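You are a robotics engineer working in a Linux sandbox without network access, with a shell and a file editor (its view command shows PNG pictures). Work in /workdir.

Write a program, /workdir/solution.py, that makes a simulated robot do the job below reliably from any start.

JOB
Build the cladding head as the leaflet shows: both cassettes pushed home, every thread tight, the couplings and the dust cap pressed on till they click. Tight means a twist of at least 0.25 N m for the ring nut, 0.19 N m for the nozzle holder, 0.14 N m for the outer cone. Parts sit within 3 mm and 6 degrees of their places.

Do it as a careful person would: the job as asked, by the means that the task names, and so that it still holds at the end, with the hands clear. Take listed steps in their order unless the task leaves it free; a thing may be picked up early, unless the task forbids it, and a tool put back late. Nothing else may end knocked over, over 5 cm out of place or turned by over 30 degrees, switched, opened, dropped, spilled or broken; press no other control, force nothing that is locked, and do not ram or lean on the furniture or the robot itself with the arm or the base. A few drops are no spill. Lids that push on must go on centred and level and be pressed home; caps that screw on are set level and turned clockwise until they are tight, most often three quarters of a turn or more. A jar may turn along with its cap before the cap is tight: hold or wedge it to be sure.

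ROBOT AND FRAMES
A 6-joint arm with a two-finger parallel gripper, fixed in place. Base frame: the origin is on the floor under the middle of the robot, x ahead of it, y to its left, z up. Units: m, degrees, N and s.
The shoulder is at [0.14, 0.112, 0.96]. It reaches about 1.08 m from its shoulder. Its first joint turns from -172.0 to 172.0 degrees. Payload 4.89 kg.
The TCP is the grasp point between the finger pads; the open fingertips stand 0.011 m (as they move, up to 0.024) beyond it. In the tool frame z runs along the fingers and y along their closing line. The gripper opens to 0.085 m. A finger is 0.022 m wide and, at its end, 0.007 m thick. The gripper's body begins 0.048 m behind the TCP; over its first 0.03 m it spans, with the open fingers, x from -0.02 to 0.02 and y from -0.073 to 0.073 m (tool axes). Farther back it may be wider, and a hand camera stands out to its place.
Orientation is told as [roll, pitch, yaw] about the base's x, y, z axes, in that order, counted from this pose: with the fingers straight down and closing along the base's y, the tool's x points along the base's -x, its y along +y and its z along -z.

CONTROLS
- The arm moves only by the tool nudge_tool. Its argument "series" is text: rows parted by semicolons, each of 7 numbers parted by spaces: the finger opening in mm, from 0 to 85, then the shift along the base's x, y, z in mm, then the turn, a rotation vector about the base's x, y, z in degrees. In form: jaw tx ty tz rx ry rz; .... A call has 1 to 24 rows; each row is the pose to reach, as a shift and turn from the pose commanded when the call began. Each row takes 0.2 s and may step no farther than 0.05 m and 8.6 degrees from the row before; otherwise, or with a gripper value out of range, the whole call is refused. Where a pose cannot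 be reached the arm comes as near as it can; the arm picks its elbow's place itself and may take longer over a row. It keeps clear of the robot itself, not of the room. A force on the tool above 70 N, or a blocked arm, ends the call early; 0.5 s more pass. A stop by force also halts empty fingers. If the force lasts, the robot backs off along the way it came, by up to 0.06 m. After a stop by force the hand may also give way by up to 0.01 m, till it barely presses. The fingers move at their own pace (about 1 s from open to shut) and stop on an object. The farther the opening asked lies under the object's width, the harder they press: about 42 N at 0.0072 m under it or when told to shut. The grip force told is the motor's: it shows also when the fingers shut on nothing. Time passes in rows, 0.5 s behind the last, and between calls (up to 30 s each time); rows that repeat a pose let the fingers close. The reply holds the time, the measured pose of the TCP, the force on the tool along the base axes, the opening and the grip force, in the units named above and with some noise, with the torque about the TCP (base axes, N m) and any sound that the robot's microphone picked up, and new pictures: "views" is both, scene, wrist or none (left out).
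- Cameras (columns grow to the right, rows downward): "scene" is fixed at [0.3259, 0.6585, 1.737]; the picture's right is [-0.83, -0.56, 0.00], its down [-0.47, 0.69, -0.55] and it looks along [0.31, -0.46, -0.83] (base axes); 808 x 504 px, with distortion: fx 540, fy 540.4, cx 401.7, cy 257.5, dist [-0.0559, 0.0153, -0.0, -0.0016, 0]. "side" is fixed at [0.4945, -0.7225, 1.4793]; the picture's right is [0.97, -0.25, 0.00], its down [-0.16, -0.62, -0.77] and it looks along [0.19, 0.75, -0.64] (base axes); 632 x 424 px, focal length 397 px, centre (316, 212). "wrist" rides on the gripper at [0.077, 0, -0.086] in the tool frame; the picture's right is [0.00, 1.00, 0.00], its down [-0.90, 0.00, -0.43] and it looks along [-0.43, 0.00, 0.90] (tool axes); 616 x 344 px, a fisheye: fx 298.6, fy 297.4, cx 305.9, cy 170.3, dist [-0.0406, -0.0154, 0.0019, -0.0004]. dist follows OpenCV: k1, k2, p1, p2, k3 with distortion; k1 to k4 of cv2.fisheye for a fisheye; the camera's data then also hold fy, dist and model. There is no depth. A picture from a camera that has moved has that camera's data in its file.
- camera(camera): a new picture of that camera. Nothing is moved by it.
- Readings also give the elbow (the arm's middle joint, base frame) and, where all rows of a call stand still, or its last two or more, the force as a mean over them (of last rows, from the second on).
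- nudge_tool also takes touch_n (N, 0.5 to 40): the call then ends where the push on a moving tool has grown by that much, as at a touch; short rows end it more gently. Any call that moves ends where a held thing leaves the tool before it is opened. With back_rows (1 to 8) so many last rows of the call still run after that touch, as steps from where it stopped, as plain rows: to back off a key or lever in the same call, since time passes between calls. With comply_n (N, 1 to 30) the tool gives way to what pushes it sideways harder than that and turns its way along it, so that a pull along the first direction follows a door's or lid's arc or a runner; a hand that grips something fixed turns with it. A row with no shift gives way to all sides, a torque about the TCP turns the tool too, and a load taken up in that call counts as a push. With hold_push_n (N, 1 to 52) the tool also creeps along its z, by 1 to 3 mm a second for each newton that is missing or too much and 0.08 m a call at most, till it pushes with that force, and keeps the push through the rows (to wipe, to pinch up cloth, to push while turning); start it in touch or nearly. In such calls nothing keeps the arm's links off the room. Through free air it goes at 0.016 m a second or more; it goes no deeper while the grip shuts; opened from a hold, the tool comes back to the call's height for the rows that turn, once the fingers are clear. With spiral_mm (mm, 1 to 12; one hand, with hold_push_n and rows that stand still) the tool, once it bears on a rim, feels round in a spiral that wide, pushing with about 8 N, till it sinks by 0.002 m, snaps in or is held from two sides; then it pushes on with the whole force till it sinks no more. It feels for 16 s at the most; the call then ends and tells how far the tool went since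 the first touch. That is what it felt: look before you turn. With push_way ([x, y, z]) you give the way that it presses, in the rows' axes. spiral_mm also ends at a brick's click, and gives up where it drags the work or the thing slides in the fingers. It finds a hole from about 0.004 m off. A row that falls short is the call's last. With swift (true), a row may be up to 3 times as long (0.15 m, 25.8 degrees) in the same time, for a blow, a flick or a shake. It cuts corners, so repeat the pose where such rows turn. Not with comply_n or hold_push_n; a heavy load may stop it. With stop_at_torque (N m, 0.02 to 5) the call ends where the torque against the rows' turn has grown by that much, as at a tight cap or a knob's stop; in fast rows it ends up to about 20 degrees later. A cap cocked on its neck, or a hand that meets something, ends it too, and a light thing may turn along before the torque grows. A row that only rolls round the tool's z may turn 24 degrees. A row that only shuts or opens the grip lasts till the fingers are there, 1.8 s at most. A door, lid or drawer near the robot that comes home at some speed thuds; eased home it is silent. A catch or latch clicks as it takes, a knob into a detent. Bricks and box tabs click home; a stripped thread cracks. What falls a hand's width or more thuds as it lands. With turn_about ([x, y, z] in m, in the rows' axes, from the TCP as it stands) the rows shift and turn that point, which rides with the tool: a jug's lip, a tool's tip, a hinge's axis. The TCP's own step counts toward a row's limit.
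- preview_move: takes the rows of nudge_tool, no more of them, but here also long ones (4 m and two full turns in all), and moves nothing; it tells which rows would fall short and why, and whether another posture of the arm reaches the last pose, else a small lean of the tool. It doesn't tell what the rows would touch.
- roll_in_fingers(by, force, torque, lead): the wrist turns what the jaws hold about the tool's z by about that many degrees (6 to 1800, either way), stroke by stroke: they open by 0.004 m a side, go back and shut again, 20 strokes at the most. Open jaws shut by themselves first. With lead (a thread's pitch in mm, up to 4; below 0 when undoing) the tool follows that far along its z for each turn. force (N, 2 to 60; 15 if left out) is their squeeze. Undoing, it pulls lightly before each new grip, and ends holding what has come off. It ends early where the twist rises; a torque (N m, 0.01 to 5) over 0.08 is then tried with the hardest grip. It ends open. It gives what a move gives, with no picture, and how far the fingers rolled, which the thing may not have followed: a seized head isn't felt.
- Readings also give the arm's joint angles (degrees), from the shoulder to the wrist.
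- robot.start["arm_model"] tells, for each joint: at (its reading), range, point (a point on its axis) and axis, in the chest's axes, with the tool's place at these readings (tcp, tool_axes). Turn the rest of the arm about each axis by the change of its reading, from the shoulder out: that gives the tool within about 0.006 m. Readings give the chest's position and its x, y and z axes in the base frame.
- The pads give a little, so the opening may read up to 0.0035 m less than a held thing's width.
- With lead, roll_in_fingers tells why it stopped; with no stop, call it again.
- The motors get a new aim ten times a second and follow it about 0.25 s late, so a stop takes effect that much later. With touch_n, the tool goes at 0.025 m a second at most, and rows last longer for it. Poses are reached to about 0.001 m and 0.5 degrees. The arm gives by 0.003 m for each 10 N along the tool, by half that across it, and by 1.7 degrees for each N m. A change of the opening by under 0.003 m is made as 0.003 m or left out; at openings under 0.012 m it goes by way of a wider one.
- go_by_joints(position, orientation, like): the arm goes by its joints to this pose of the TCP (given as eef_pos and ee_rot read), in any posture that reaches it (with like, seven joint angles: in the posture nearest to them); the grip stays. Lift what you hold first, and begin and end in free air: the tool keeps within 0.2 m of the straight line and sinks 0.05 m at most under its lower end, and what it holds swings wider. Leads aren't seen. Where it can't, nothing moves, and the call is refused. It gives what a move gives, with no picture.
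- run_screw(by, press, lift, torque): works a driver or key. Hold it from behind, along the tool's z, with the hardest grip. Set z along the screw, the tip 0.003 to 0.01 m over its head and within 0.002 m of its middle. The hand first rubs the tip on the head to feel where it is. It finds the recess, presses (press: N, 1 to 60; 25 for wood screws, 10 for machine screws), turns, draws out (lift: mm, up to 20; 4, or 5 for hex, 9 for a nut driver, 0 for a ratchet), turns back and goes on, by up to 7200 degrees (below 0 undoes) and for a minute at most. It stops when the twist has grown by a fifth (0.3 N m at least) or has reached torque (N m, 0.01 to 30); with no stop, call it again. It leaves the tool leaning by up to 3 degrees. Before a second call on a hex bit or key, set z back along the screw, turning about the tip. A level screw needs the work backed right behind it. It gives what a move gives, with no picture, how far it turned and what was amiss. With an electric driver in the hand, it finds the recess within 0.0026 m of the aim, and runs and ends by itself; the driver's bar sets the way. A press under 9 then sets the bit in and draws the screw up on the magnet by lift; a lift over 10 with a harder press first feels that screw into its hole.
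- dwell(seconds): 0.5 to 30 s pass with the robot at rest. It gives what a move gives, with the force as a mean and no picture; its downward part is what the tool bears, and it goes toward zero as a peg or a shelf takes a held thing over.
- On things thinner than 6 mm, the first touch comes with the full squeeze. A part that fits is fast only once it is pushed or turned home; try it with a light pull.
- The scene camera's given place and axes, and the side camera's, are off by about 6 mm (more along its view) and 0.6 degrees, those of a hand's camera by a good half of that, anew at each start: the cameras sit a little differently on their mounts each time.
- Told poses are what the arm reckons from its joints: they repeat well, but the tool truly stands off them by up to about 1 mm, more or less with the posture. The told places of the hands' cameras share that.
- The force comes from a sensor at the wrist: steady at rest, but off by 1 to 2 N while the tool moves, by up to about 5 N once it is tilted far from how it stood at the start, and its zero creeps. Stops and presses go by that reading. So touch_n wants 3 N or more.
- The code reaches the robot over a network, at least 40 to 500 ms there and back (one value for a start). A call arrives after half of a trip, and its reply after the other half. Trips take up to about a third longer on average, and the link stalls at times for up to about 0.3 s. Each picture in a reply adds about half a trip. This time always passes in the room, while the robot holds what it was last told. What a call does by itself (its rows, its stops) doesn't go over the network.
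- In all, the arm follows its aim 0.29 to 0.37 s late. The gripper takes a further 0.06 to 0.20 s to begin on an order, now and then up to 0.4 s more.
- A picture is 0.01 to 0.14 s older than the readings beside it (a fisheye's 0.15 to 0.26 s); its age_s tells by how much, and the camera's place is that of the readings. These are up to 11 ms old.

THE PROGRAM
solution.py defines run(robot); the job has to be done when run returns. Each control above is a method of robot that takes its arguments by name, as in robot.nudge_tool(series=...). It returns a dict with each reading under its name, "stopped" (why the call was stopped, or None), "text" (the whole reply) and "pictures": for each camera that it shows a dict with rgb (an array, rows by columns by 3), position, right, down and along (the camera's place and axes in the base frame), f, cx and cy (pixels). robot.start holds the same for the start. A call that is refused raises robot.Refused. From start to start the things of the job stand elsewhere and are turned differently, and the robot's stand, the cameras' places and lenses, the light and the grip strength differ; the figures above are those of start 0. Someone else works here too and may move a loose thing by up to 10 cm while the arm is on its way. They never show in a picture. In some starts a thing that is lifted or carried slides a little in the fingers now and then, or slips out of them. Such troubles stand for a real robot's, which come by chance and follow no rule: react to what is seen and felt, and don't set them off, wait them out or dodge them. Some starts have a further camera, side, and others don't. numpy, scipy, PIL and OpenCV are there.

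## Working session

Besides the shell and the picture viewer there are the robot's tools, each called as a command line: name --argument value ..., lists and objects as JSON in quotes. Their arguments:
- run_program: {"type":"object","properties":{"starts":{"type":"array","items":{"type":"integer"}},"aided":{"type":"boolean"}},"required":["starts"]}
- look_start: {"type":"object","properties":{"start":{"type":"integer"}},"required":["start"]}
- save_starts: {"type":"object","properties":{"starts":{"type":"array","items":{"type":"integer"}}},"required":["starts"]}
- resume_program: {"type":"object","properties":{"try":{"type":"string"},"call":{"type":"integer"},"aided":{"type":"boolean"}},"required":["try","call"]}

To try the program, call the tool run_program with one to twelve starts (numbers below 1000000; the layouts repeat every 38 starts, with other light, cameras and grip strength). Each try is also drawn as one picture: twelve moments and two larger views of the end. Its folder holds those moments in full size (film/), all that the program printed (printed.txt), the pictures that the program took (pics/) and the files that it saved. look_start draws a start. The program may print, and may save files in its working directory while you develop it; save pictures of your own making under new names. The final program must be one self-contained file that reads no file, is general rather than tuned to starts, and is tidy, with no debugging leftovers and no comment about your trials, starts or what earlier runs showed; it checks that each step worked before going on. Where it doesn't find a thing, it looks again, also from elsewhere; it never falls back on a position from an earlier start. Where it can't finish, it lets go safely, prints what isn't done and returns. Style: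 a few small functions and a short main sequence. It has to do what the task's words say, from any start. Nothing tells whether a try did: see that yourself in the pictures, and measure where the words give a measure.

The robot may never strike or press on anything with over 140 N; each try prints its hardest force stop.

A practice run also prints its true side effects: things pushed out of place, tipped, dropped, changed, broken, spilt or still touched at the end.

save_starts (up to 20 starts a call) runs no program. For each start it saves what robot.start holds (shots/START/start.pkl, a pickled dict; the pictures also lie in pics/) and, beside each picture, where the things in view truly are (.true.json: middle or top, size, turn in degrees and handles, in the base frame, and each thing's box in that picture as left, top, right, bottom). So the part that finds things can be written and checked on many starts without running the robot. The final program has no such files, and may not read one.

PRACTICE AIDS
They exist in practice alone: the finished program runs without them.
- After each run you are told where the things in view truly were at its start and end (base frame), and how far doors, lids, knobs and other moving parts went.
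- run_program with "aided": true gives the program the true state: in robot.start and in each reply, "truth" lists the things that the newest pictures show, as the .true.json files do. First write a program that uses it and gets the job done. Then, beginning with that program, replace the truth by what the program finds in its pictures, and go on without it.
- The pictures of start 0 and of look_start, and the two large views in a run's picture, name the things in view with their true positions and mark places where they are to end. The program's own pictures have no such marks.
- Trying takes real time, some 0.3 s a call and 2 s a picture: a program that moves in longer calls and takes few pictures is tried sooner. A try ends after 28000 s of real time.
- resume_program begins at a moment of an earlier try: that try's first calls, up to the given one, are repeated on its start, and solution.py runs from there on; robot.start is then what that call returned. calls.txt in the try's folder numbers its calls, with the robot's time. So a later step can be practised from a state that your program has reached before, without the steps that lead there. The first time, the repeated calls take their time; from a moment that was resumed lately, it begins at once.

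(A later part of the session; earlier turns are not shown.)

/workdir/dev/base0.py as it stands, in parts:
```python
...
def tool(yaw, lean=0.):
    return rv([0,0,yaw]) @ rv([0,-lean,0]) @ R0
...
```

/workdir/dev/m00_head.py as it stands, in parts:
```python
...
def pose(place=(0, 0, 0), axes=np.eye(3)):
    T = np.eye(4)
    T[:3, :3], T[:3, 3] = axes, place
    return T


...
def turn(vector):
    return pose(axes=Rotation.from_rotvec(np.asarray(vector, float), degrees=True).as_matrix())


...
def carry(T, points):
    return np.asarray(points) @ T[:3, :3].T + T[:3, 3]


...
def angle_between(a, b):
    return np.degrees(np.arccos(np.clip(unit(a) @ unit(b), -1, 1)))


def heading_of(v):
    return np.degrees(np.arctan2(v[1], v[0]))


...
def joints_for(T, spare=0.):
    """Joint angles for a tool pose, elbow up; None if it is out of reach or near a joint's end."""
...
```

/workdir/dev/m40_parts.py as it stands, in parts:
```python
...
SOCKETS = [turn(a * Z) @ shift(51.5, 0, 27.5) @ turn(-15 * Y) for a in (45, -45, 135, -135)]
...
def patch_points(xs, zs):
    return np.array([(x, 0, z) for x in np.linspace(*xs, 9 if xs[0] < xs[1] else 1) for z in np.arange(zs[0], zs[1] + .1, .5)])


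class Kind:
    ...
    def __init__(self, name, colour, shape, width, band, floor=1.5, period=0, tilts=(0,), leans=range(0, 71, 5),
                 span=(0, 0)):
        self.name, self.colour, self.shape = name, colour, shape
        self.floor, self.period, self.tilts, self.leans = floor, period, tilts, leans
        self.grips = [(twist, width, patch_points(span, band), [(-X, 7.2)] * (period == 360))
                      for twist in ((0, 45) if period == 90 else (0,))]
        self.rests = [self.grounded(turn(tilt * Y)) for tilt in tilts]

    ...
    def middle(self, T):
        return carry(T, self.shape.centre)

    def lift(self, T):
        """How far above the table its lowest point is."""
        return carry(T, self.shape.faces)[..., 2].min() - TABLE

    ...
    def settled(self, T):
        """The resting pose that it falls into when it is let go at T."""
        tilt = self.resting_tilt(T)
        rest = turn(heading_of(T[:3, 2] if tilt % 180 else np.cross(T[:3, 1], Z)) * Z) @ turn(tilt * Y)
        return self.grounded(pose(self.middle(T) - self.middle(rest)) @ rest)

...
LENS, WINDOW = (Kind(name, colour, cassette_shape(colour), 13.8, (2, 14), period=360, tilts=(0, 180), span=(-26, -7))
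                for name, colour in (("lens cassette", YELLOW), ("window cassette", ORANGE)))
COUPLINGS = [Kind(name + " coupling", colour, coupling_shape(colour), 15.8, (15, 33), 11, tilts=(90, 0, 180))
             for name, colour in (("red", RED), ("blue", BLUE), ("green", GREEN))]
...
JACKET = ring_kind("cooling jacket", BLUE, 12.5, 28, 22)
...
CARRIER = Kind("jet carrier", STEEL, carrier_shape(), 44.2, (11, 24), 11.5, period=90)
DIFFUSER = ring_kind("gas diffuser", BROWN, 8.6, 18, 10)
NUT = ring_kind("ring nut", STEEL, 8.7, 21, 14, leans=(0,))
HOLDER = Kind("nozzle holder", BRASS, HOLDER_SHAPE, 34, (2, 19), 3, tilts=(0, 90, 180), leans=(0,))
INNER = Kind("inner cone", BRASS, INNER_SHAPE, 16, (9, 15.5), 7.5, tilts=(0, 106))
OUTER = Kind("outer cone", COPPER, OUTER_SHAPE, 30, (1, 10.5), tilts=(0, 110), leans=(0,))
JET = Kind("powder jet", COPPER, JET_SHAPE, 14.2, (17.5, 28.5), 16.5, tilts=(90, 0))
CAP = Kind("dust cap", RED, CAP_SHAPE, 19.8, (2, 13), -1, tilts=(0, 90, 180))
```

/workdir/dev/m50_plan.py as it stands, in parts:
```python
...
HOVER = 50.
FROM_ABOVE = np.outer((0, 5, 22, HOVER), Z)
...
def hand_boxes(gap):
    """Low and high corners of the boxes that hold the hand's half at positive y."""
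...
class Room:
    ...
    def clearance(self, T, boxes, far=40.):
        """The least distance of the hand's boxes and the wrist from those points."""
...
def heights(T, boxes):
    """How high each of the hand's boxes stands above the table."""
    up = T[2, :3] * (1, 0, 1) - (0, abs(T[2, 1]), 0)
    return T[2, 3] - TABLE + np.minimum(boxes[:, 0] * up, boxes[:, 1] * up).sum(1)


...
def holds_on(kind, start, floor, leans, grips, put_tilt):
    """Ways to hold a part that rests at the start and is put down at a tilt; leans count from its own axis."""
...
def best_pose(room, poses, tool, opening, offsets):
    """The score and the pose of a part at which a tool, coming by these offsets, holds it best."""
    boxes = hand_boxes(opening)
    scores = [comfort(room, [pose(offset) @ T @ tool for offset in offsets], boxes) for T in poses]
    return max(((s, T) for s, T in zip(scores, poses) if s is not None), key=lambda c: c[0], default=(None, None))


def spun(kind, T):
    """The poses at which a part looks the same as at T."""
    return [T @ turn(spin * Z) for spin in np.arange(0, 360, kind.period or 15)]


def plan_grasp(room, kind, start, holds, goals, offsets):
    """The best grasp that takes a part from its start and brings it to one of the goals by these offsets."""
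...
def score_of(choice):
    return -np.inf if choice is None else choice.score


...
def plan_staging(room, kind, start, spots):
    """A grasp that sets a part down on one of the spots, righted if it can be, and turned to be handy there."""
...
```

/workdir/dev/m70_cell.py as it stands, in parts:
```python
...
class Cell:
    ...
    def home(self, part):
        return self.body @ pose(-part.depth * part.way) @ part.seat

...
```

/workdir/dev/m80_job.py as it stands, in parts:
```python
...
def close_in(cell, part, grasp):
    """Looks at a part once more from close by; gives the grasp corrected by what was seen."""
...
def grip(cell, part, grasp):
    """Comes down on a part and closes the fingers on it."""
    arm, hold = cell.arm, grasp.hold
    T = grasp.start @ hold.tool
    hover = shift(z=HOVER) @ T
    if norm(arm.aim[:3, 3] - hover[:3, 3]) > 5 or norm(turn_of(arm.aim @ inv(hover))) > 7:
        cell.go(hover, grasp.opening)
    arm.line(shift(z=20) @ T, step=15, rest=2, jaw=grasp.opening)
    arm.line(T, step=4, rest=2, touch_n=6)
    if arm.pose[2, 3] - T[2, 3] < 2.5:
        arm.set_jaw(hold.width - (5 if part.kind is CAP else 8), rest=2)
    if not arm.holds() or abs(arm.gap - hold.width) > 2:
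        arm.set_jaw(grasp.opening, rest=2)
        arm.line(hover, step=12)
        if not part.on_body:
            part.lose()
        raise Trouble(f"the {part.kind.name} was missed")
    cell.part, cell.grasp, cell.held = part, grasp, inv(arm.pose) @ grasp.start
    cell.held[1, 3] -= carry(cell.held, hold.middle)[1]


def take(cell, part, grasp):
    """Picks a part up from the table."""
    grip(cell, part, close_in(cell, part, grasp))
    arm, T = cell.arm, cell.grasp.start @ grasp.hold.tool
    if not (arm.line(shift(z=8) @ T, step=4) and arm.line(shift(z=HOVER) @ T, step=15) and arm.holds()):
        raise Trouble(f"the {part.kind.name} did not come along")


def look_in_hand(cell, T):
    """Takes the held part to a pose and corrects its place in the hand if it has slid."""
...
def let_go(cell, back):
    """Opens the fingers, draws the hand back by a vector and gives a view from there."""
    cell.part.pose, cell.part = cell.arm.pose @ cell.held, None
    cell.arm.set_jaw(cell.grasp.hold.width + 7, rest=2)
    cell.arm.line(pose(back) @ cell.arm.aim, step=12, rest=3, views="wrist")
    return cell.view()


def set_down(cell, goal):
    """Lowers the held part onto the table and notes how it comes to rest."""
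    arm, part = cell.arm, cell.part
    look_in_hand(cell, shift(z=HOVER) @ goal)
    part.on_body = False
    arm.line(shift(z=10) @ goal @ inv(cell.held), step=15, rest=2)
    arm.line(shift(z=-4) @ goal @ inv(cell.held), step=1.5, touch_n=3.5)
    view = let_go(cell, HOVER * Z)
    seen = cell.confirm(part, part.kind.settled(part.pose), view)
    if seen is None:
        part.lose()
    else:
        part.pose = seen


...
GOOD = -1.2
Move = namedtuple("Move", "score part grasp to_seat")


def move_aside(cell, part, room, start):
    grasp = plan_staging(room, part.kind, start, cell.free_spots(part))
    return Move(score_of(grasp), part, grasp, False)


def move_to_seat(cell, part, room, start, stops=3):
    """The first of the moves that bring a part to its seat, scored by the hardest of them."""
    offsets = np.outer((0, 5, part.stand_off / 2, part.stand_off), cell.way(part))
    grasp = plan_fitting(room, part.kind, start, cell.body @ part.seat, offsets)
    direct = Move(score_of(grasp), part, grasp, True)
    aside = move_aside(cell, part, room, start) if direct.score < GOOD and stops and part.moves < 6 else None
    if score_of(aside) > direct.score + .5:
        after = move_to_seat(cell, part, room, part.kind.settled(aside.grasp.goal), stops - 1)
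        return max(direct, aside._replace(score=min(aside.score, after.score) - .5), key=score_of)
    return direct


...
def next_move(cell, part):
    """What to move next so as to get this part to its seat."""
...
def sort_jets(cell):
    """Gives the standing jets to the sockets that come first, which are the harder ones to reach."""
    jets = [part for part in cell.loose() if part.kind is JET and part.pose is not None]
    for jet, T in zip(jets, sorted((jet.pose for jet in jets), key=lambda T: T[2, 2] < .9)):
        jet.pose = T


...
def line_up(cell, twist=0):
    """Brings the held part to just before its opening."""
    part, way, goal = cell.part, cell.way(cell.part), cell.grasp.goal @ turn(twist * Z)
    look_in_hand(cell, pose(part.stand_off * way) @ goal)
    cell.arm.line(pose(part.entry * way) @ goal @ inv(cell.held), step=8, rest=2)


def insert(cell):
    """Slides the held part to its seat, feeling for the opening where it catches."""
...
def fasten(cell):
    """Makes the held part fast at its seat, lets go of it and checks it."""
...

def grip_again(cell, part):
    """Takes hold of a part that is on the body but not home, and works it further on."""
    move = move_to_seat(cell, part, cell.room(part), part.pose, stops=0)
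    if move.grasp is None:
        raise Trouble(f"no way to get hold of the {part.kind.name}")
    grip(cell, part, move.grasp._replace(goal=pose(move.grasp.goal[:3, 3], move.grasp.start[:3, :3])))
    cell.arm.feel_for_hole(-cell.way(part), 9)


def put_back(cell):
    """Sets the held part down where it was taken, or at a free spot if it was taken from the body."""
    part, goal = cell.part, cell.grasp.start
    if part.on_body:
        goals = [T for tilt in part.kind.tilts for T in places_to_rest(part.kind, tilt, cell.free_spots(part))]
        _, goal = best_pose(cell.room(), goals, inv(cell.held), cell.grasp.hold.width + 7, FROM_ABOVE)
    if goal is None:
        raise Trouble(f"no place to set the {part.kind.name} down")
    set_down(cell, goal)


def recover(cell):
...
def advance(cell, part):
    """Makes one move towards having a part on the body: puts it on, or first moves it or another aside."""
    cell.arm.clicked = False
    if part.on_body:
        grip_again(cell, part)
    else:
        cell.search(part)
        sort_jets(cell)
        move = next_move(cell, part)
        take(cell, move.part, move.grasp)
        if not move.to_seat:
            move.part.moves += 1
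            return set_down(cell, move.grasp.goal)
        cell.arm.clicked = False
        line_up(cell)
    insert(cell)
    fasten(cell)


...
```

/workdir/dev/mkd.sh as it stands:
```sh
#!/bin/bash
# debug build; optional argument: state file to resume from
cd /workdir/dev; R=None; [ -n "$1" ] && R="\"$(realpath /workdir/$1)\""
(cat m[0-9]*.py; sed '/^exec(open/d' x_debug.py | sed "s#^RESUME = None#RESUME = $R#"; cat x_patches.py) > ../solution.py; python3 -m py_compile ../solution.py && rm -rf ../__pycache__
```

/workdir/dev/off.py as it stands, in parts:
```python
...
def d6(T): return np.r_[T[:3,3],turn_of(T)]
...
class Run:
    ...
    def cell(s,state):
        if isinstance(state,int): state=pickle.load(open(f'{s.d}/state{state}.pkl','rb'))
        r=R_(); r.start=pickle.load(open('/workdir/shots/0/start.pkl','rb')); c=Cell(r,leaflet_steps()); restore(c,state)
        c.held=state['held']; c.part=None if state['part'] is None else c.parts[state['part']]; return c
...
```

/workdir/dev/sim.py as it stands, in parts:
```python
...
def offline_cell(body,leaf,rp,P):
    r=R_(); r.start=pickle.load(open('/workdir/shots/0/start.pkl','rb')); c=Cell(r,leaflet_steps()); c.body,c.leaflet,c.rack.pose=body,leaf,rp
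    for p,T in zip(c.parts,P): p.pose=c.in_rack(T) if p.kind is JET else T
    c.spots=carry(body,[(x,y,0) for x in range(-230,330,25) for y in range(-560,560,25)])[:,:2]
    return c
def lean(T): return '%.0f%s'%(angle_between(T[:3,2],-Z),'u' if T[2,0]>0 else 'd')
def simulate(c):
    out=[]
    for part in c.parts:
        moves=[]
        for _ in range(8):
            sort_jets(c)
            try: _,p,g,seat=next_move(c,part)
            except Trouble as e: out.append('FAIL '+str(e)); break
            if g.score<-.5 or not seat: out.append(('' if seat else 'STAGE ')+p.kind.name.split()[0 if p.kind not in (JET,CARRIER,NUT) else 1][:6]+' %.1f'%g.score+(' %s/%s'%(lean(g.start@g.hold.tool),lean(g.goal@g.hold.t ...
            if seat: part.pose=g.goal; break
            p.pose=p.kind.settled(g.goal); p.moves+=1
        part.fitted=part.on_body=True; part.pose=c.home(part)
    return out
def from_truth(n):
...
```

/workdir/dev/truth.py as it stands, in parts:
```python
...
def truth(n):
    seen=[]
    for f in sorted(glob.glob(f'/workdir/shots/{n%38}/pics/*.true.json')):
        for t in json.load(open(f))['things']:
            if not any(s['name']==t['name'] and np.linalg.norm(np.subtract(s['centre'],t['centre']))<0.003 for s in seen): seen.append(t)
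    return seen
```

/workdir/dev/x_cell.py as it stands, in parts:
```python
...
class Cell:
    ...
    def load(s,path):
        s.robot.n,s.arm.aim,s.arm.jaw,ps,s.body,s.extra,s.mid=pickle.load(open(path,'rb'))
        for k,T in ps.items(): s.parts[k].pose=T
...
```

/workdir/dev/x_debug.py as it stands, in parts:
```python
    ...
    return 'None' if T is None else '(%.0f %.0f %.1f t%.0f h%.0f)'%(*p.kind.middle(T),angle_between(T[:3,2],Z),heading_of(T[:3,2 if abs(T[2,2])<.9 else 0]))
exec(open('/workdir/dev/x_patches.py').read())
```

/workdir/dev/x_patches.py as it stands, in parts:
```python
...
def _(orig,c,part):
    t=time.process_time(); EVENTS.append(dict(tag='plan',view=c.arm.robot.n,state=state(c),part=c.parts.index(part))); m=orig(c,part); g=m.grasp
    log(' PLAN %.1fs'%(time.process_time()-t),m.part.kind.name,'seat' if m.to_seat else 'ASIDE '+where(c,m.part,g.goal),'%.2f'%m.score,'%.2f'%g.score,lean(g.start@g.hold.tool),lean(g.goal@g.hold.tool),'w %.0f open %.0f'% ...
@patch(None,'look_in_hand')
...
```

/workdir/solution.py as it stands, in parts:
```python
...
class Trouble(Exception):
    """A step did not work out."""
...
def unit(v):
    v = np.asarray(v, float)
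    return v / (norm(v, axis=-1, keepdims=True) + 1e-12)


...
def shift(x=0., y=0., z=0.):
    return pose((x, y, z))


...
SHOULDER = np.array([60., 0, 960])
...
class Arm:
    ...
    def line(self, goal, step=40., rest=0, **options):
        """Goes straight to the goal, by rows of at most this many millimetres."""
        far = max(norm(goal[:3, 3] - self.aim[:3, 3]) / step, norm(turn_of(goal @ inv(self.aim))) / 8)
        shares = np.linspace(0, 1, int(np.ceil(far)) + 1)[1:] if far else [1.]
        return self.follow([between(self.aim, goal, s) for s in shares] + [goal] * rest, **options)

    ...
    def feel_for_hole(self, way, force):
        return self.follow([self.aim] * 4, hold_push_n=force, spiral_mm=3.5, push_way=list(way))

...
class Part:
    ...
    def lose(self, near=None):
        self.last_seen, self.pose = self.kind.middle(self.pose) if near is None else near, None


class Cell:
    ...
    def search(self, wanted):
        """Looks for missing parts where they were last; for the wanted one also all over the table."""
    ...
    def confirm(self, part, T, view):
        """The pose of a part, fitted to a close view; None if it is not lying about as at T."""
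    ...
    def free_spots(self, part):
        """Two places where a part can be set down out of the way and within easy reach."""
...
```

```bash
cd /workdir/dev; export OMP_NUM_THREADS=1; sleep 30; tail -3 /tmp/simA.txt; cat > /tmp/t1.py <<'EOF'
exec(open('/workdir/dev/sim.py').read().split("if __name__")[0])
rows=[]
for n in range(38):
    body=from_truth(n)[0]
    for t in truth(n):
        p=1000*np.array(t['centre']); rows.append((norm(p[:2]-SHOULDER[:2]),n,t['name'],p,carry(inv(body),p)[:2],body[:2,3]))
rows.sort(key=lambda r:-r[0])
for r in rows[:30]: print('%.0f'%r[0],*r[1:])
print()
for r in rows[-8:]: print('%.0f'%r[0],*r[1:])
L=np.array([r[4] for r in rows]); print(L.min(0),L.max(0))
EOF
python3 /tmp/t1.py; cat truth.py; python3 -c "
import json;print(json.load(open('/workdir/shots/18/pics/000_scene.true.json'))[:2])" | cut -c1-1500
```

```text
32 32s STAGE jet 1.2 0d/0d | STAGE red 1.1 0d/0d | STAGE blue 1.1 5d/5d | FAIL no way to get hold of the gas diffuser
34 5s STAGE red 1.1 5u/5u
36 6s STAGE blue 0.6 5d/5d | STAGE green 0.3 23u/35u
1069 18 jet carrier [899. 662. 755.] [124. 362.] [775. 300.]
1049 37 gas diffuser [945. 563. 745.] [120. 313.] [825. 250.]
1041 28 jet carrier [944. 550. 755.] [144. 350.] [800. 200.]
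1032 22 jet carrier [758. 760. 755.] [-67. 460.] [825. 300.]
1028 29 jet carrier [676. 823. 755.] [  1. 498.] [675. 325.]
1022 25 jet carrier [912. 565. 755.] [137. 365.] [775. 200.]
1017 16 jet carrier [841. 651. 755.] [ -9. 351.] [850. 300.]
1006 5 jet carrier [869. 598. 755.] [ 44. 373.] [825. 225.]
1006 17 green coupling [1061.  -98.  748.] [ 236. -373.] [825. 275.]
1004 36 cooling jacket [886. 570. 751.] [161. 320.] [725. 250.]
1001 28 insulator ring [798. 677. 745.] [ -2. 477.] [800. 200.]
1000 34 cooling jacket [925. 502. 751.] [100. 227.] [825. 275.]
999 34 jet carrier [833. 633. 755.] [  8. 358.] [825. 275.]
992 17 insulator ring [741. 722. 745.] [-84. 447.] [825. 275.]
992 13 insulator ring [671. 781. 745.] [-104.  531.] [775. 250.]
988 20 lens cassette [830. 619. 747.] [155. 319.] [675. 300.]
986 26 jet carrier [780. 673. 755.] [  5. 473.] [775. 200.]
978 17 jet carrier [838. 593. 755.] [ 13. 318.] [825. 275.]
978 19 cooling jacket [646. 783. 751.] [-129.  508.] [775. 275.]
978 14 insulator ring [932. 442. 745.] [157. 192.] [775. 250.]
977 37 spacer ring [718. 722. 745.] [-107.  472.] [825. 250.]
974 13 gas diffuser [908. 480. 745.] [133. 230.] [775. 250.]
972 16 spacer ring [648. 774. 745.] [-202.  474.] [850. 300.]
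971 11 lens cassette [851. 563. 747.] [126. 313.] [725. 250.]
962 20 spacer ring [570. 816. 745.] [-105.  516.] [675. 300.]
961 22 green coupling [1017.  -92.  748.] [ 192. -392.] [825. 300.]
959 19 gas diffuser [848. 546. 745.] [ 73. 271.] [775. 275.]
958 15 jet carrier [777. 636. 755.] [102. 386.] [675. 250.]
958 34 lens cassette [936. 387. 747.] [111. 112.] [825. 275.]
957 30 jet carrier [882. 491. 755.] [107. 341.] [775. 150.]

428 20 red coupling [481. -79. 748.] [-194. -379.] [675. 300.]
427 3 cooling jacket [ 410. -244.  751.] [-207.72  274.76] [ 362.6  -585.16]
422 8 green coupling [ 468. -107.  748.] [-207. -407.] [675. 300.]
419 15 green coupling [478.  26. 748.] [-197. -224.] [675. 250.]
417 9 powder jet [477. -13. 764.] [-198. -238.] [675. 225.]
414 20 powder jet [473. -32. 764.] [-202. -332.] [675. 300.]
406 12 ring nut [437. 151. 747.] [-263. -149.] [700. 300.]
377 31 inner cone [432.  61. 758.] [-243. -239.] [675. 300.]
[-263. -532.] [240. 531.]
import json,glob,numpy as np
def truth(n):
    seen=[]
    for f in sorted(glob.glob(f'/workdir/shots/{n%38}/pics/*.true.json')):
        for t in json.load(open(f))['things']:
            if not any(s['name']==t['name'] and np.linalg.norm(np.subtract(s['centre'],t['centre']))<0.003 for s in seen): seen.append(t)
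    return seenTraceback (most recent call last):
  File "<string>", line 2, in <module>
    import json;print(json.load(open('/workdir/shots/18/pics/000_scene.true.json'))[:2])
                      ~~~~~~~~~~~~~~~~~~~~~~~~~~~~~~~~~~~~~~~~~~~~~~~~~~~~~~~~~~~~~^^^^
KeyError: slice(None, 2, None)
```

```bash
cd /workdir; for r in 018_start22 018_start4 017_start0; do sed -n '/== 8/,/== 9/p' runs/$r/trace.txt | cut -c1-200; done; cat > /tmp/t1.py <<'EOF'
exec(open('/workdir/dev/sim.py').read().split("if __name__")[0])
for n in (32,):
    c=offline_cell(*from_truth(n)); print(n,d6(c.body))
    for p in c.parts: print('  ',p.kind.name,carry(inv(c.body),p.kind.middle(p.pose)),p.kind.middle(p.pose),'%.0f'%angle_between(p.pose[:3,2],Z),'%.1f'%p.kind.lift(p.pose), '%.0f'%heading_of(p.pose[:3,0]))
EOF
python3 /tmp/t1.py
```

```text
== 8 jet carrier call 163 t 457
 PLAN 0.1s jet carrier seat 0.22 0.22 40d 40d w 44 open 58 from (758 760 754.9 t0 h14)
       [164] nudge  p [754.5 754.2 826. ] gap 58.8/58.2 g 0 F [0.3 0.1 1.4] 
  confirm jet carrier [-0.2  -0.03 -0.  ] [-0.   -0.    0.07] match 0.77 like 0.54
       [165] nudge  p [754.3 754.2 795.8] gap 58.8/58.2 g 0 F [0.  0.1 0.3] 
       [166] nudge touch_n=6 p [753.2 753.8 775.7] gap 58.8/58.2 g 0 F [0.5 0.  1.1] 
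       [167] nudge  p [753.3 753.7 775.9] gap 43.9/36.2 g 28 F [-0.9  0.   1.6] 
       [168] nudge  p [754.4 753.4 784.1] gap 43.9/36.2 g 28 F [ 0.1  0.  -2.1] 
       [169] nudge  p [754.5 753.7 825.7] gap 43.9/36.2 g 28 F [-0.1  0.3 -2.5] 
       [170] nudge  p [820.2 294.  960.2] gap 43.9/36.2 g 28 F [ 0.5 -0.3 -1.3] 
  in hand [-0.91  0.03  0.67  0.03  0.32  0.13] match 0.80 
       [171] nudge  p [819.8 294.7 948. ] gap 43.9/36.2 g 28 F [-0.6  0.6 -1.7] 
   left 64.5 [-0.23  0.38 64.54  0.21  0.22 -0.05]
      ![172] nudge touch_n=4 p [820.  294.3 883.8] gap 43.9/36.2 g 28 F [ 0.2  0.1 -0.3] stopped in row 17: touch
   left 0.3 [-0.04 -0.01  0.34  0.21  0.22  0.05]
   left 0.3 [-0.04 -0.01  0.34  0.21  0.22  0.05]
       [173] nudge  p [820.  294.3 883.9] gap 51.6/51.2 g 0 F [0.2 0.4 1.1] 
       [174] nudge  p [819.6 294.6 960.6] gap 51.6/51.2 g 0 F [0.5 1.3 0.4] 
  seated jet carrier 0.42 match 0.68
== 9 gas diffuser call 174 t 491
== 8 jet carrier call 197 t 518
 PLAN 0.1s jet carrier seat 1.06 1.06 15d 15d w 44 open 58 from (623 747 754.9 t0 h66)
       [198] nudge  p [624.2 749.3 826. ] gap 58.4/58.2 g 0 F [0.4 0.2 0. ] 
  confirm jet carrier [-0.18  0.32 -0.  ] [-0.    0.    0.14] match 0.70 like 0.67
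       [199] nudge  p [623.8 748.4 796.6] gap 58.4/58.2 g 0 F [ 0.7  0.6 -0.1] 
       [200] nudge touch_n=6 p [622.7 749.7 776. ] gap 58.4/58.2 g 0 F [0.3 0.7 0.1] 
       [201] nudge  p [622.7 749.5 776.3] gap 44.0/36.2 g 38 F [-1.  -0.9  4.3] 
       [202] nudge  p [624.6 749.  783.6] gap 44.0/36.2 g 38 F [ 0.5  0.  -3.1] 
       [203] nudge  p [624.  748.7 825.4] gap 44.0/36.2 g 38 F [ 0.5  0.4 -3.4] 
       [204] nudge  p [776.7 300.2 960.3] gap 43.5/36.2 g 37 F [ 0.2  0.4 -2.7] 
  in hand [-0.65 -0.02  2.09  0.13 -0.9  -0.51] match 0.22 CHANGED
       [205] nudge  p [776.1 300.8 950. ] gap 43.5/36.2 g 37 F [-0.1  0.5 -2.1] 
   left 64.5 [ 0.81  0.34 64.51  0.24 -0.1   0.09]
      ![206] nudge touch_n=4 p [776.  300.7 908.6] gap 43.5/36.2 g 37 F [ 1.6 -0.4 -1.4] stopped in row 13: touch
   left 23.1 [ 0.85  0.18 23.1   0.14 -0.3   0.06]
      ![207] nudge hold_push_n=9 spiral_mm=3.5 p [777.  300.8 888.5] gap 43.5/36.2 g 37 F [ 0.   0.5 -1.6] the tool went since the first touch: [0.0011, -0.0002, -0.02] | stopped in row 4: it sank and
   left 3.0 [ 0.71  0.19  3.04 -0.1   1.4  -2.91]
   left 3.0 [ 0.71  0.19  3.04 -0.1   1.4  -2.91]
      ![208] nudge touch_n=4 p [777.  300.8 888.5] gap 43.5/36.2 g 37 F [ 0.1  0.5 -2.3] stopped in row 2: touch
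   left 3.0 [ 0.71  0.19  3.04 -0.1   1.4  -2.91]
      ![209] nudge hold_push_n=9 spiral_mm=3.5 p [776.3 300.  888.7] gap 43.5/36.2 g 38 F [ 0.   2.  -2.1] the tool went since the first touch: [-0.0007, -0.0007, 0.0001] | stopped in row 4: it sank a
   left 3.2 [ 0.23 -0.4   3.23  0.19  1.09 -3.94]
   left 3.2 [ 0.23 -0.4   3.23  0.19  1.09 -3.94]
      ![210] nudge touch_n=4 p [776.3 300.1 888.7] gap 43.5/36.2 g 37 F [ 0.   1.2 -2.4] stopped in row 2: touch
   left 3.2 [ 0.23 -0.3   3.23  0.19  1.09 -3.94]
      ![211] nudge hold_push_n=9 spiral_mm=3.5 p [775.9 300.5 888.6] gap 43.5/36.2 g 38 F [6.5 5.3 5.8] the tool went since the first touch: [-0.0006, 0.0003, 0.0]
   left 3.1 [ 0.57  0.23  3.11  0.43 -0.02 -3.96]
   left 3.1 [ 0.57  0.23  3.11  0.43 -0.02 -3.96]
       [212] nudge  p [773.6 298.4 957.3] gap 43.5/36.2 g 36 F [ 0.1  0.1 -3.1] 
       [213] nudge  p [773.5 298.9 957.4] gap 43.5/36.2 g 38 F [-0.2  0.6 -2.7] 
  in hand [ 1.41  0.03  2.42  0.13 -2.32 -3.31] match 0.67 CHANGED
       [214] nudge  p [776.4 300.3 953.1] gap 43.5/36.2 g 38 F [ 0.6  0.5 -2.5] 
   left 65.0 [-0.4   0.18 64.98 -0.08 -0.35 -0.01]
      ![215] nudge touch_n=4 p [776.8 300.  888.7] gap 43.5/36.2 g 37 F [ 0.8  0.1 -1.7] stopped in row 17: touch
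   left 0.6 [-0.   -0.18  0.58 -0.17 -0.34 -0.03]
   left 0.6 [-0.   -0.18  0.58 -0.17 -0.34 -0.03]
       [216] nudge  p [776.8 300.  888.7] gap 50.8/51.2 g 0 F [0.4 0.7 0.1] 
       [217] nudge  p [776.2 300.3 964.8] gap 50.8/51.2 g 0 F [ 0.2  0.4 -0.6] 
  seated jet carrier 0.04 match 0.57
== 9 gas diffuser call 217 t 593
== 8 jet carrier call 176 t 538
 PLAN 1.8s ring nut ASIDE (635 340 747.0 t0 h-149) 1.25 1.25 0d 0u w 42 open 56 from (908 173 747.0 t0 h-0)
       [177] nudge  p [908.4 172.8 814.3] gap 56.4/56.0 g 0 F [-0.4 -1.  -0.3] 
  confirm ring nut [-0.07  0.09 -0.  ] [ 0.  0. -0.] match 0.86 like 0.72
       [178] nudge  p [907.9 172.7 785. ] gap 56.4/56.0 g 0 F [-0.6 -0.5 -0.3] 
       [179] nudge touch_n=6 p [908.2 172.6 764.4] gap 56.4/56.0 g 0 F [ 0.1 -0.4  0.3] 
       [180] nudge  p [908.2 172.6 764.7] gap 41.6/34.0 g 41 F [-0.4 -0.1  0.5] 
       [181] nudge  p [908.1 172.5 771.9] gap 41.6/34.0 g 41 F [ 0.6 -0.3 -2. ] 
       [182] nudge  p [907.5 172.3 814.8] gap 41.6/34.0 g 40 F [-0.3  0.1 -2.1] 
       [183] nudge  p [635.1 340.6 814.7] gap 41.6/34.0 g 41 F [-0.7 -0.6 -1.8] 
  in hand [-0.82  0.13  0.54 -0.09 -0.91  0.  ] match 0.78 
       [184] nudge  p [635.1 339.6 772.5] gap 41.6/34.0 g 41 F [-0.4 -0.7 -0.9] 
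      ![185] nudge touch_n=3.5 p [635.3 339.8 764.8] gap 41.6/34.0 g 41 F [-0.8 -0.7 -0.5] stopped in row 6: touch
       [186] nudge  p [635.3 339.8 764.8] gap 49.1/49.0 g 0 F [-0.7 -0.5 -0.4] 
       [187] nudge  p [635.2 339.8 815. ] gap 49.1/49.0 g 0 F [-0.5  0.  -0.3] 
  confirm ring nut [-0.15 -0.45  0.  ] [ 0. -0.  0.] match 0.80 like 0.72
 PLAN 1.1s jet carrier seat 1.04 1.04 15d 15d w 44 open 58 from (821 565 754.9 t0 h-4)
       [188] nudge  p [822.8 566.6 825.7] gap 58.0/58.2 g 0 F [-1.2 -0.3 -0.2] 
  confirm jet carrier [ 0.33  0.07 -0.  ] [-0.    0.    0.01] match 0.79 like 0.70
       [189] nudge  p [822.8 566.6 795.8] gap 58.0/58.2 g 0 F [-1.1  0.2 -0.1] 
       [190] nudge touch_n=6 p [822.8 566.5 776.3] gap 58.0/58.2 g 0 F [-0.5  0.  -0.3] 
       [191] nudge  p [822.7 566.4 776.4] gap 43.9/36.2 g 41 F [-1.3 -0.4  0.2] 
       [192] nudge  p [822.9 566.6 784. ] gap 43.9/36.2 g 41 F [-1.7  0.1 -2.7] 
       [193] nudge  p [822.7 566.3 825.9] gap 43.9/36.2 g 41 F [-1.  -0.2 -4.1] 
       [194] nudge  p [826.2 151.2 960.4] gap 43.9/36.2 g 41 F [-1.4 -0.2 -3.4] 
  in hand [-0.27  0.21  0.51 -0.05  0.03 -0.03] match 0.75 
       [195] nudge  p [826.8 151.5 948.4] gap 43.9/36.2 g 42 F [-1.4  0.1 -2.8] 
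   left 64.6 [ 0.61 -0.02 64.59 -0.27 -0.12 -0.04]
      ![196] nudge touch_n=4 p [826.4 151.5 884.5] gap 43.9/36.2 g 42 F [-0.2 -0.4 -2.8] stopped in row 17: touch
   left 0.7 [ 0.16  0.03  0.69 -0.2  -0.05 -0.01]
   left 0.7 [ 0.16  0.03  0.69 -0.2  -0.05 -0.01]
       [197] nudge  p [826.5 151.5 884.5] gap 51.6/51.2 g 0 F [-0.8 -0.6 -0.6] 
       [198] nudge  p [826.5 151.3 960.8] gap 51.6/51.2 g 0 F [-0.3 -0.5 -1. ] 
  seated jet carrier 0.19 match 0.74
== 9 gas diffuser call 198 t 602
32 [ 675. -125.  740.    0.    0.    0.]
   lens cassette [-64.  325.    7.5] [611.  200.  747.5] 0 0.0 93
   window cassette [  56.  -181.     7.5] [ 731.  -306.   747.5] 0 0.0 0
   red coupling [ -35.   -513.      7.92] [ 640.   -638.    747.92] 90 0.0 -24
   blue coupling [ 107.   -397.      7.92] [ 782.   -522.    747.92] 90 0.0 -50
   green coupling [-239.   -209.      7.92] [ 436.   -334.    747.92] 90 0.0 10
   insulator ring [ 16. 462.   5.] [691. 337. 745.] 0 0.0 26
   cooling jacket [-118.  145.   11.] [557.  20. 751.] 0 0.0 161
   spacer ring [188. 234.   5.] [863. 109. 745.] 0 0.0 45
   jet carrier [ 45.   348.    14.92] [720.   223.   754.92] 0 0.0 -98
   gas diffuser [-26.  98.   5.] [649. -27. 745.] 0 0.0 99
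   ring nut [-130. -141.    7.] [ 545. -266.  747.] 0 0.0 9
   nozzle holder [-200. -200.   14.] [ 475. -325.  754.] 0 0.0 0
   inner cone [-140.   -502.     18.25] [ 535.   -627.    758.25] 0 0.0 70
   outer cone [-200.   300.    18.4] [475.  175.  758.4] 0 0.0 0
   powder jet [-89.   -31.    23.75] [ 586.   -156.    763.75] 0 0.0 -118
   powder jet [-143.   -404.     23.75] [ 532.   -529.    763.75] 0 0.0 95
   powder jet [ -90.   -436.     23.75] [ 585.   -561.    763.75] 0 0.0 152
   powder jet [  72.   -321.     23.75] [ 747.   -446.    763.75] 0 0.0 -103
   dust cap [-220.   50.    7.] [455. -75. 747.] 0 0.0 0
```

```bash
cd /workdir/dev; export OMP_NUM_THREADS=1; sed -i 's/for twist in ((0, 45) if period == 90 else (0,))\]/for twist in range(0, 90 if period == 90 else 1, 15)]/' m40_parts.py; cat > /tmp/t1.py <<'EOF'
exec(open('/workdir/dev/sim.py').read().split("if __name__")[0])
c=offline_cell(*from_truth(18)); 
for k in (CARRIER,DIFFUSER,JACKET,NUT,HOLDER,OUTER,INNER,JET,CAP,LENS,COUPLINGS[0]):
  p=next(p for p in c.parts if p.kind is k)
  for q in c.parts:
    q.fitted=q.on_body=c.parts.index(q)<c.parts.index(p); q.pose=c.home(q) if q.fitted else None
  out=[]
  for r in (1020,1040,1050,1060,1070,1080):
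    row=''
    for h in (0,20,40,70) if k.period or k in COUPLINGS else (0,):
        T=turn(h*(2.5 if k.period!=90 else 1)*Z)@k.rests[1 if k is JET else 0]; p.pose=pose((SHOULDER+r*turn(38*Z)[:3,0]-k.middle(T))*(1,1,0))@T
        t=time.time()
        try: m=next_move(c,p); row+=' %s%.1f/%s'%('' if m.to_seat else 'A',m.score,lean(m.grasp.start@m.grasp.hold.tool))
        except Trouble: row+=' --'
    out.append('%d:%s'%(r,row))
  print(k.name,' | '.join(out),'%.1fs'%(time.time()-t))
EOF
python3 /tmp/t1.py
```

```text
jet carrier 1020: 0.4/35d 0.5/35d 0.3/35d 0.3/35d | 1040: -0.0/40d -0.3/45d -0.2/40d -0.2/40d | 1050: -0.4/40d -0.6/45d -0.6/40d -0.6/40d | 1060: -- -1.2/50d -1.1/45d -1.1/45d | 1070: -- -- -- -- | 1080: -- -- -- -- 0.5s
gas diffuser 1020: -0.4/30d | 1040: -1.0/45d | 1050: -1.4/45d | 1060: -- | 1070: -- | 1080: -- 0.4s
cooling jacket 1020: 0.4/35d | 1040: -0.4/35d | 1050: -1.0/50d | 1060: -- | 1070: -- | 1080: -- 0.8s
ring nut 1020: A-0.4/30d | 1040: A-1.0/45d | 1050: A-1.5/50d | 1060: -- | 1070: -- | 1080: -- 0.4s
nozzle holder 1020: A-0.3/40d | 1040: A-0.9/45d | 1050: A-1.4/50d | 1060: -- | 1070: -- | 1080: -- 0.4s
outer cone 1020: A-0.7/40d | 1040: A-1.3/45d | 1050: A-1.8/45d | 1060: -- | 1070: -- | 1080: -- 0.3s
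inner cone 1020: -0.6/40d | 1040: -1.1/35d | 1050: A-1.6/45d | 1060: A-2.5/55u | 1070: -- | 1080: -- 0.5s
powder jet 1020: -0.6/30d | 1040: A-0.6/35d | 1050: A-1.2/45d | 1060: A-1.8/55d | 1070: -- | 1080: -- 0.4s
dust cap 1020: 0.0/30d | 1040: -0.6/45d | 1050: -1.0/45d | 1060: -- | 1070: -- | 1080: -- 0.7s
lens cassette 1020: -0.2/30d 0.2/20d -- A-2.0/45d | 1040: -0.8/40d -1.1/25d -- -- | 1050: -1.3/40d -0.5/25d -- -- | 1060: -- -- -- -- | 1070: -- -- -- -- | 1080: -- -- -- -- 0.7s
red coupling 1020: A-1.1/45u -- A-1.0/40d -0.6/50d | 1040: -- -- A-1.7/45d -- | 1050: -- -- -- -- | 1060: -- -- -- -- | 1070: -- -- -- -- | 1080: -- -- -- -- 0.4s
```

```bash
cd /workdir; python3 - <<'EOF'
def sub(f,a,b):
    s=open(f).read(); assert s.count(a)==1,(f,a,s.count(a)); open(f,'w').write(s.replace(a,b))
f='dev/m50_plan.py'
s=open(f).read()
s+='''

def plan_drag(room, start):
    """A grasp on a near socket of the carrier, to draw it in over the table when its hub is out of reach."""
    inward = pose(45 * unit((SHOULDER - start[:3, 3]) * (1, 1, 0)))
    grips = [(twist, 18, carry(SOCKETS[0], patch_points((0, 0), (-15, -1))), []) for twist in range(180, 271, 15)]
    holds = holds_on(CARRIER, start, (Z, CARRIER.floor), range(20, 61, 5), grips, 0)
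    grasp = plan_grasp(room, CARRIER, start, holds, spun(CARRIER, inward @ start), FROM_ABOVE)
    return grasp and grasp._replace(goal=inward @ grasp.start)
'''
open(f,'w').write(s)
f='dev/m80_job.py'
sub(f,'''def take(cell, part, grasp):
    """Picks a part up from the table."""
    grip(cell, part, close_in(cell, part, grasp))
    arm, T = cell.arm, cell.grasp.start @ grasp.hold.tool
    if not (arm.line(shift(z=8) @ T, step=4) and arm.line(shift(z=HOVER) @ T, step=15) and arm.holds()):
        raise Trouble(f"the {part.kind.name} did not come along")
''','''def lift(cell):
    """Raises the part that has just been gripped."""
    arm, T = cell.arm, cell.grasp.start @ cell.grasp.hold.tool
    if not (arm.line(shift(z=8) @ T, step=4) and arm.line(shift(z=HOVER) @ T, step=15) and arm.holds()):
        raise Trouble(f"the {cell.part.kind.name} did not come along")
''')
sub(f,'''def set_down(cell, goal):
    """Lowers the held part onto the table and notes how it comes to rest."""
    arm, part = cell.arm, cell.part
    look_in_hand(cell, shift(z=HOVER) @ goal)
    part.on_body = False
    arm.line(shift(z=10) @ goal @ inv(cell.held), step=15, rest=2)
    arm.line(shift(z=-4) @ goal @ inv(cell.held), step=1.5, touch_n=3.5)
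    view = let_go(cell, HOVER * Z)
    seen = cell.confirm(part, part.kind.settled(part.pose), view)
    if seen is None:
        part.lose()
    else:
        part.pose = seen
''','''def leave_on_table(cell):
    """Lets go of the held part and notes how it comes to rest."""
    part, view = cell.part, let_go(cell, HOVER * Z)
    part.on_body, part.moves = False, part.moves + 1
    seen = cell.confirm(part, part.kind.settled(part.pose), view)
    if seen is None:
        part.lose()
    else:
        part.pose = seen


def set_down(cell, goal):
    look_in_hand(cell, shift(z=HOVER) @ goal)
    cell.arm.line(shift(z=10) @ goal @ inv(cell.held), step=15, rest=2)
    cell.arm.line(shift(z=-4) @ goal @ inv(cell.held), step=1.5, touch_n=3.5)
    leave_on_table(cell)


def set_aside(cell):
    lift(cell)
    set_down(cell, cell.grasp.goal)


def draw_in(cell):
    cell.arm.line(pose((cell.grasp.goal - cell.grasp.start)[:3, 3]) @ cell.arm.aim, step=5, rest=2)
    leave_on_table(cell)
''')
sub(f,'''Move = namedtuple("Move", "score part grasp to_seat")


def move_aside(cell, part, room, start):
    grasp = plan_staging(room, part.kind, start, cell.free_spots(part))
    return Move(score_of(grasp), part, grasp, False)
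''','''Move = namedtuple("Move", "score part grasp finish")


def move_aside(cell, part, room, start):
    """The move that takes a part to a handier place on the table."""
    far_out = part.kind is CARRIER and norm(start[:2, 3] - SHOULDER[:2]) > 1045
    grasp = plan_drag(room, start) if far_out else plan_staging(room, part.kind, start, cell.free_spots(part))
    return Move(score_of(grasp), part, grasp, draw_in if far_out else set_aside)
''')
sub(f,"direct = Move(score_of(grasp), part, grasp, True)","direct = Move(score_of(grasp), part, grasp, put_on)")
sub(f,'''def grip_again(cell, part):''','''def put_on(cell):
    lift(cell)
    line_up(cell)
    insert(cell)
    fasten(cell)


def put_right(cell, part):''')
sub(f,'''    cell.arm.feel_for_hole(-cell.way(part), 9)

''','''    cell.arm.feel_for_hole(-cell.way(part), 9)
    insert(cell)
    fasten(cell)

''')
sub(f,'''    cell.arm.clicked = False
    if part.on_body:
        grip_again(cell, part)
    else:
        cell.search(part)
        sort_jets(cell)
        move = next_move(cell, part)
        take(cell, move.part, move.grasp)
        if not move.to_seat:
            move.part.moves += 1
            return set_down(cell, move.grasp.goal)
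        cell.arm.clicked = False
        line_up(cell)
    insert(cell)
    fasten(cell)
''','''    if part.on_body:
        return put_right(cell, part)
    cell.search(part)
    sort_jets(cell)
    move = next_move(cell, part)
    grip(cell, move.part, close_in(cell, move.part, move.grasp))
    move.finish(cell)
''')
sub(f,'''    cell.part, cell.grasp, cell.held = part, grasp, inv(arm.pose) @ grasp.start
''','''    cell.part, cell.grasp, cell.held, arm.clicked = part, grasp, inv(arm.pose) @ grasp.start, False
''')
sub('dev/x_patches.py',"'seat' if m.to_seat else","'seat' if m.finish is put_on else")
sub('dev/sim.py',"try: _,p,g,seat=next_move(c,part)","try: _,p,g,seat=next_move(c,part); seat=seat is put_on")
sub('dev/m40_parts.py',"for twist in range(0, 90 if period == 90 else 1, 15)]","for twist in ((0, 45) if period == 90 else (0,))]")
EOF
cd dev; export OMP_NUM_THREADS=1; sed -i "s/'' if m.to_seat else 'A'/'' if m.finish is put_on else 'A'/; s/for k in (CARRIER,DIFF.*/for k in (CARRIER,):/; s/1070,1080/1070,1080,1090/" /tmp/t1.py; python3 /tmp/t1.py; python3 sim.py 18 28; ./mkd.sh; cd ..; wc -l solution.py
```

```text
jet carrier 1020: 0.2/30d 0.2/35d 0.2/35d 0.3/35d | 1040: -1.1/35d -0.3/45d -0.2/35d -0.2/40d | 1050: A-0.3/25d -0.6/45d A-0.1/30d -0.6/40d | 1060: A-0.2/30d -1.2/50d A-0.2/35d -1.1/45d | 1070: A-0.6/30d -- A-0.3/40d A-0.3/30d | 1080: -- -- A-0.6/45d A-0.5/30d | 1090: -- -- A-1.7/45d -- 0.3s
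18 7s STAGE blue 1.2 0u/0u | STAGE carrie 0.5 35d/35d
28 9s STAGE lens 0.7 5d/5d | STAGE red 1.1 0d/0d | STAGE inner 0.8 1d/1d | STAGE inner -0.1 45d/49u
1817 solution.py
```

```bash
cd /workdir/dev; export OMP_NUM_THREADS=1; cat > /tmp/t2.py <<'EOF'
exec(open('/workdir/dev/sim.py').read().split("if __name__")[0])
c=offline_cell(*from_truth(18)); k=CARRIER; p=c.parts[8]
for q in c.parts: q.pose=None
for h in (20,):
  for r in (1070,):
    T=turn(h*Z)@k.rests[0]; start=pose((SHOULDER+r*turn(38*Z)[:3,0]-k.middle(T))*(1,1,0))@T
    room=c.room(p)
    for twist in range(165,286,15):
        grips = [(twist, 18, carry(SOCKETS[0], patch_points((0, 0), (-15, -1))), [])]
        holds=holds_on(CARRIER, start, (Z, CARRIER.floor), range(20, 61, 5), grips, 0)
        print(twist,[(lean(hd.tool),'%.1f'%hd.score,best_pose(room,spun(k,start),hd.tool,32,FROM_ABOVE)[0] is not None) for hd in holds if hd.tool[2,0]<0])
EOF
python3 /tmp/t2.py
```

```text
165 []
180 []
195 [('30d', '0.7', True), ('35d', '0.5', False), ('40d', '0.2', False), ('45d', '0.0', False)]
210 [('20d', '1.0', False), ('25d', '0.8', False), ('30d', '0.7', False)]
225 [('20d', '1.0', False), ('25d', '0.8', False), ('30d', '0.7', False), ('50d', '-0.2', False), ('60d', '-0.9', False)]
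240 [('20d', '1.0', False), ('25d', '0.8', False), ('30d', '0.7', False)]
255 [('30d', '0.7', False), ('35d', '0.5', False), ('40d', '0.2', False), ('45d', '0.0', False)]
270 []
285 []
```

```bash
cd /workdir/dev; export OMP_NUM_THREADS=1; cat > /tmp/t2.py <<'EOF'
exec(open('/workdir/dev/sim.py').read().split("if __name__")[0])
c=offline_cell(*from_truth(18)); k=CARRIER; p=c.parts[8]
for q in c.parts: q.pose=None
for h in (20,):
  for r in (1070,):
    T=turn(h*Z)@k.rests[0]; start=pose((SHOULDER+r*turn(38*Z)[:3,0]-k.middle(T))*(1,1,0))@T
    room=c.room(p)
    for twist in (195,210):
        grips = [(twist, 18, carry(SOCKETS[0], patch_points((0, 0), (-15, -1))), [(unit(X+Y),27)])]
        holds=holds_on(CARRIER, start, (Z, CARRIER.floor), range(20, 61, 5), grips, 0)
        for hd in holds:
          if hd.tool[2,0]<0:
            T=start@turn(180*Z)@hd.tool
            print(twist,lean(hd.tool),'%.1f'%hd.score,hd.tool[:3,3],joints_for(T,-10),heights(T,hand_boxes(32)).min(),room.clearance(T,hand_boxes(32)),best_pose(room,spun(k,start),hd.tool,32,FROM_ABOVE)[0])
EOF
python3 /tmp/t2.py
```

```text
195 30d 0.7 [42.57 39.14 38.19] [ 28.27  80.41  23.27 133.51  86.64  -5.83] 12.322294852871085 5.999635150939028 -0.49260426482182695
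195 35d 0.5 [44.78 39.73 37.82] [ 28.12  77.64  32.03 144.48  86.06  -5.65] 12.244495082777895 -5.500929058347282 None
195 40d 0.2 [46.58 40.21 37.51] [ 27.97  76.44  37.76 153.99  85.49  -5.4 ] 12.423998206057565 -9.351050389810624 None
195 45d 0.0 [48.73 40.79 36.66] [ 27.82  76.15  41.91 162.84  84.93  -5.09] 12.249852553743253 -13.500040196180116 None
210 20d 1.0 [39.11 38.59 38.28] None 12.421769378575672 -1.0 None
210 25d 0.8 [41.08 39.72 38.33] None 12.36827456654138 -1.0 None
210 30d 0.7 [43.06 40.87 38.12] [ 26.2   80.55  22.54 130.94  78.36 -20.9 ] 12.255307554763345 -15.369910785709983 None
```

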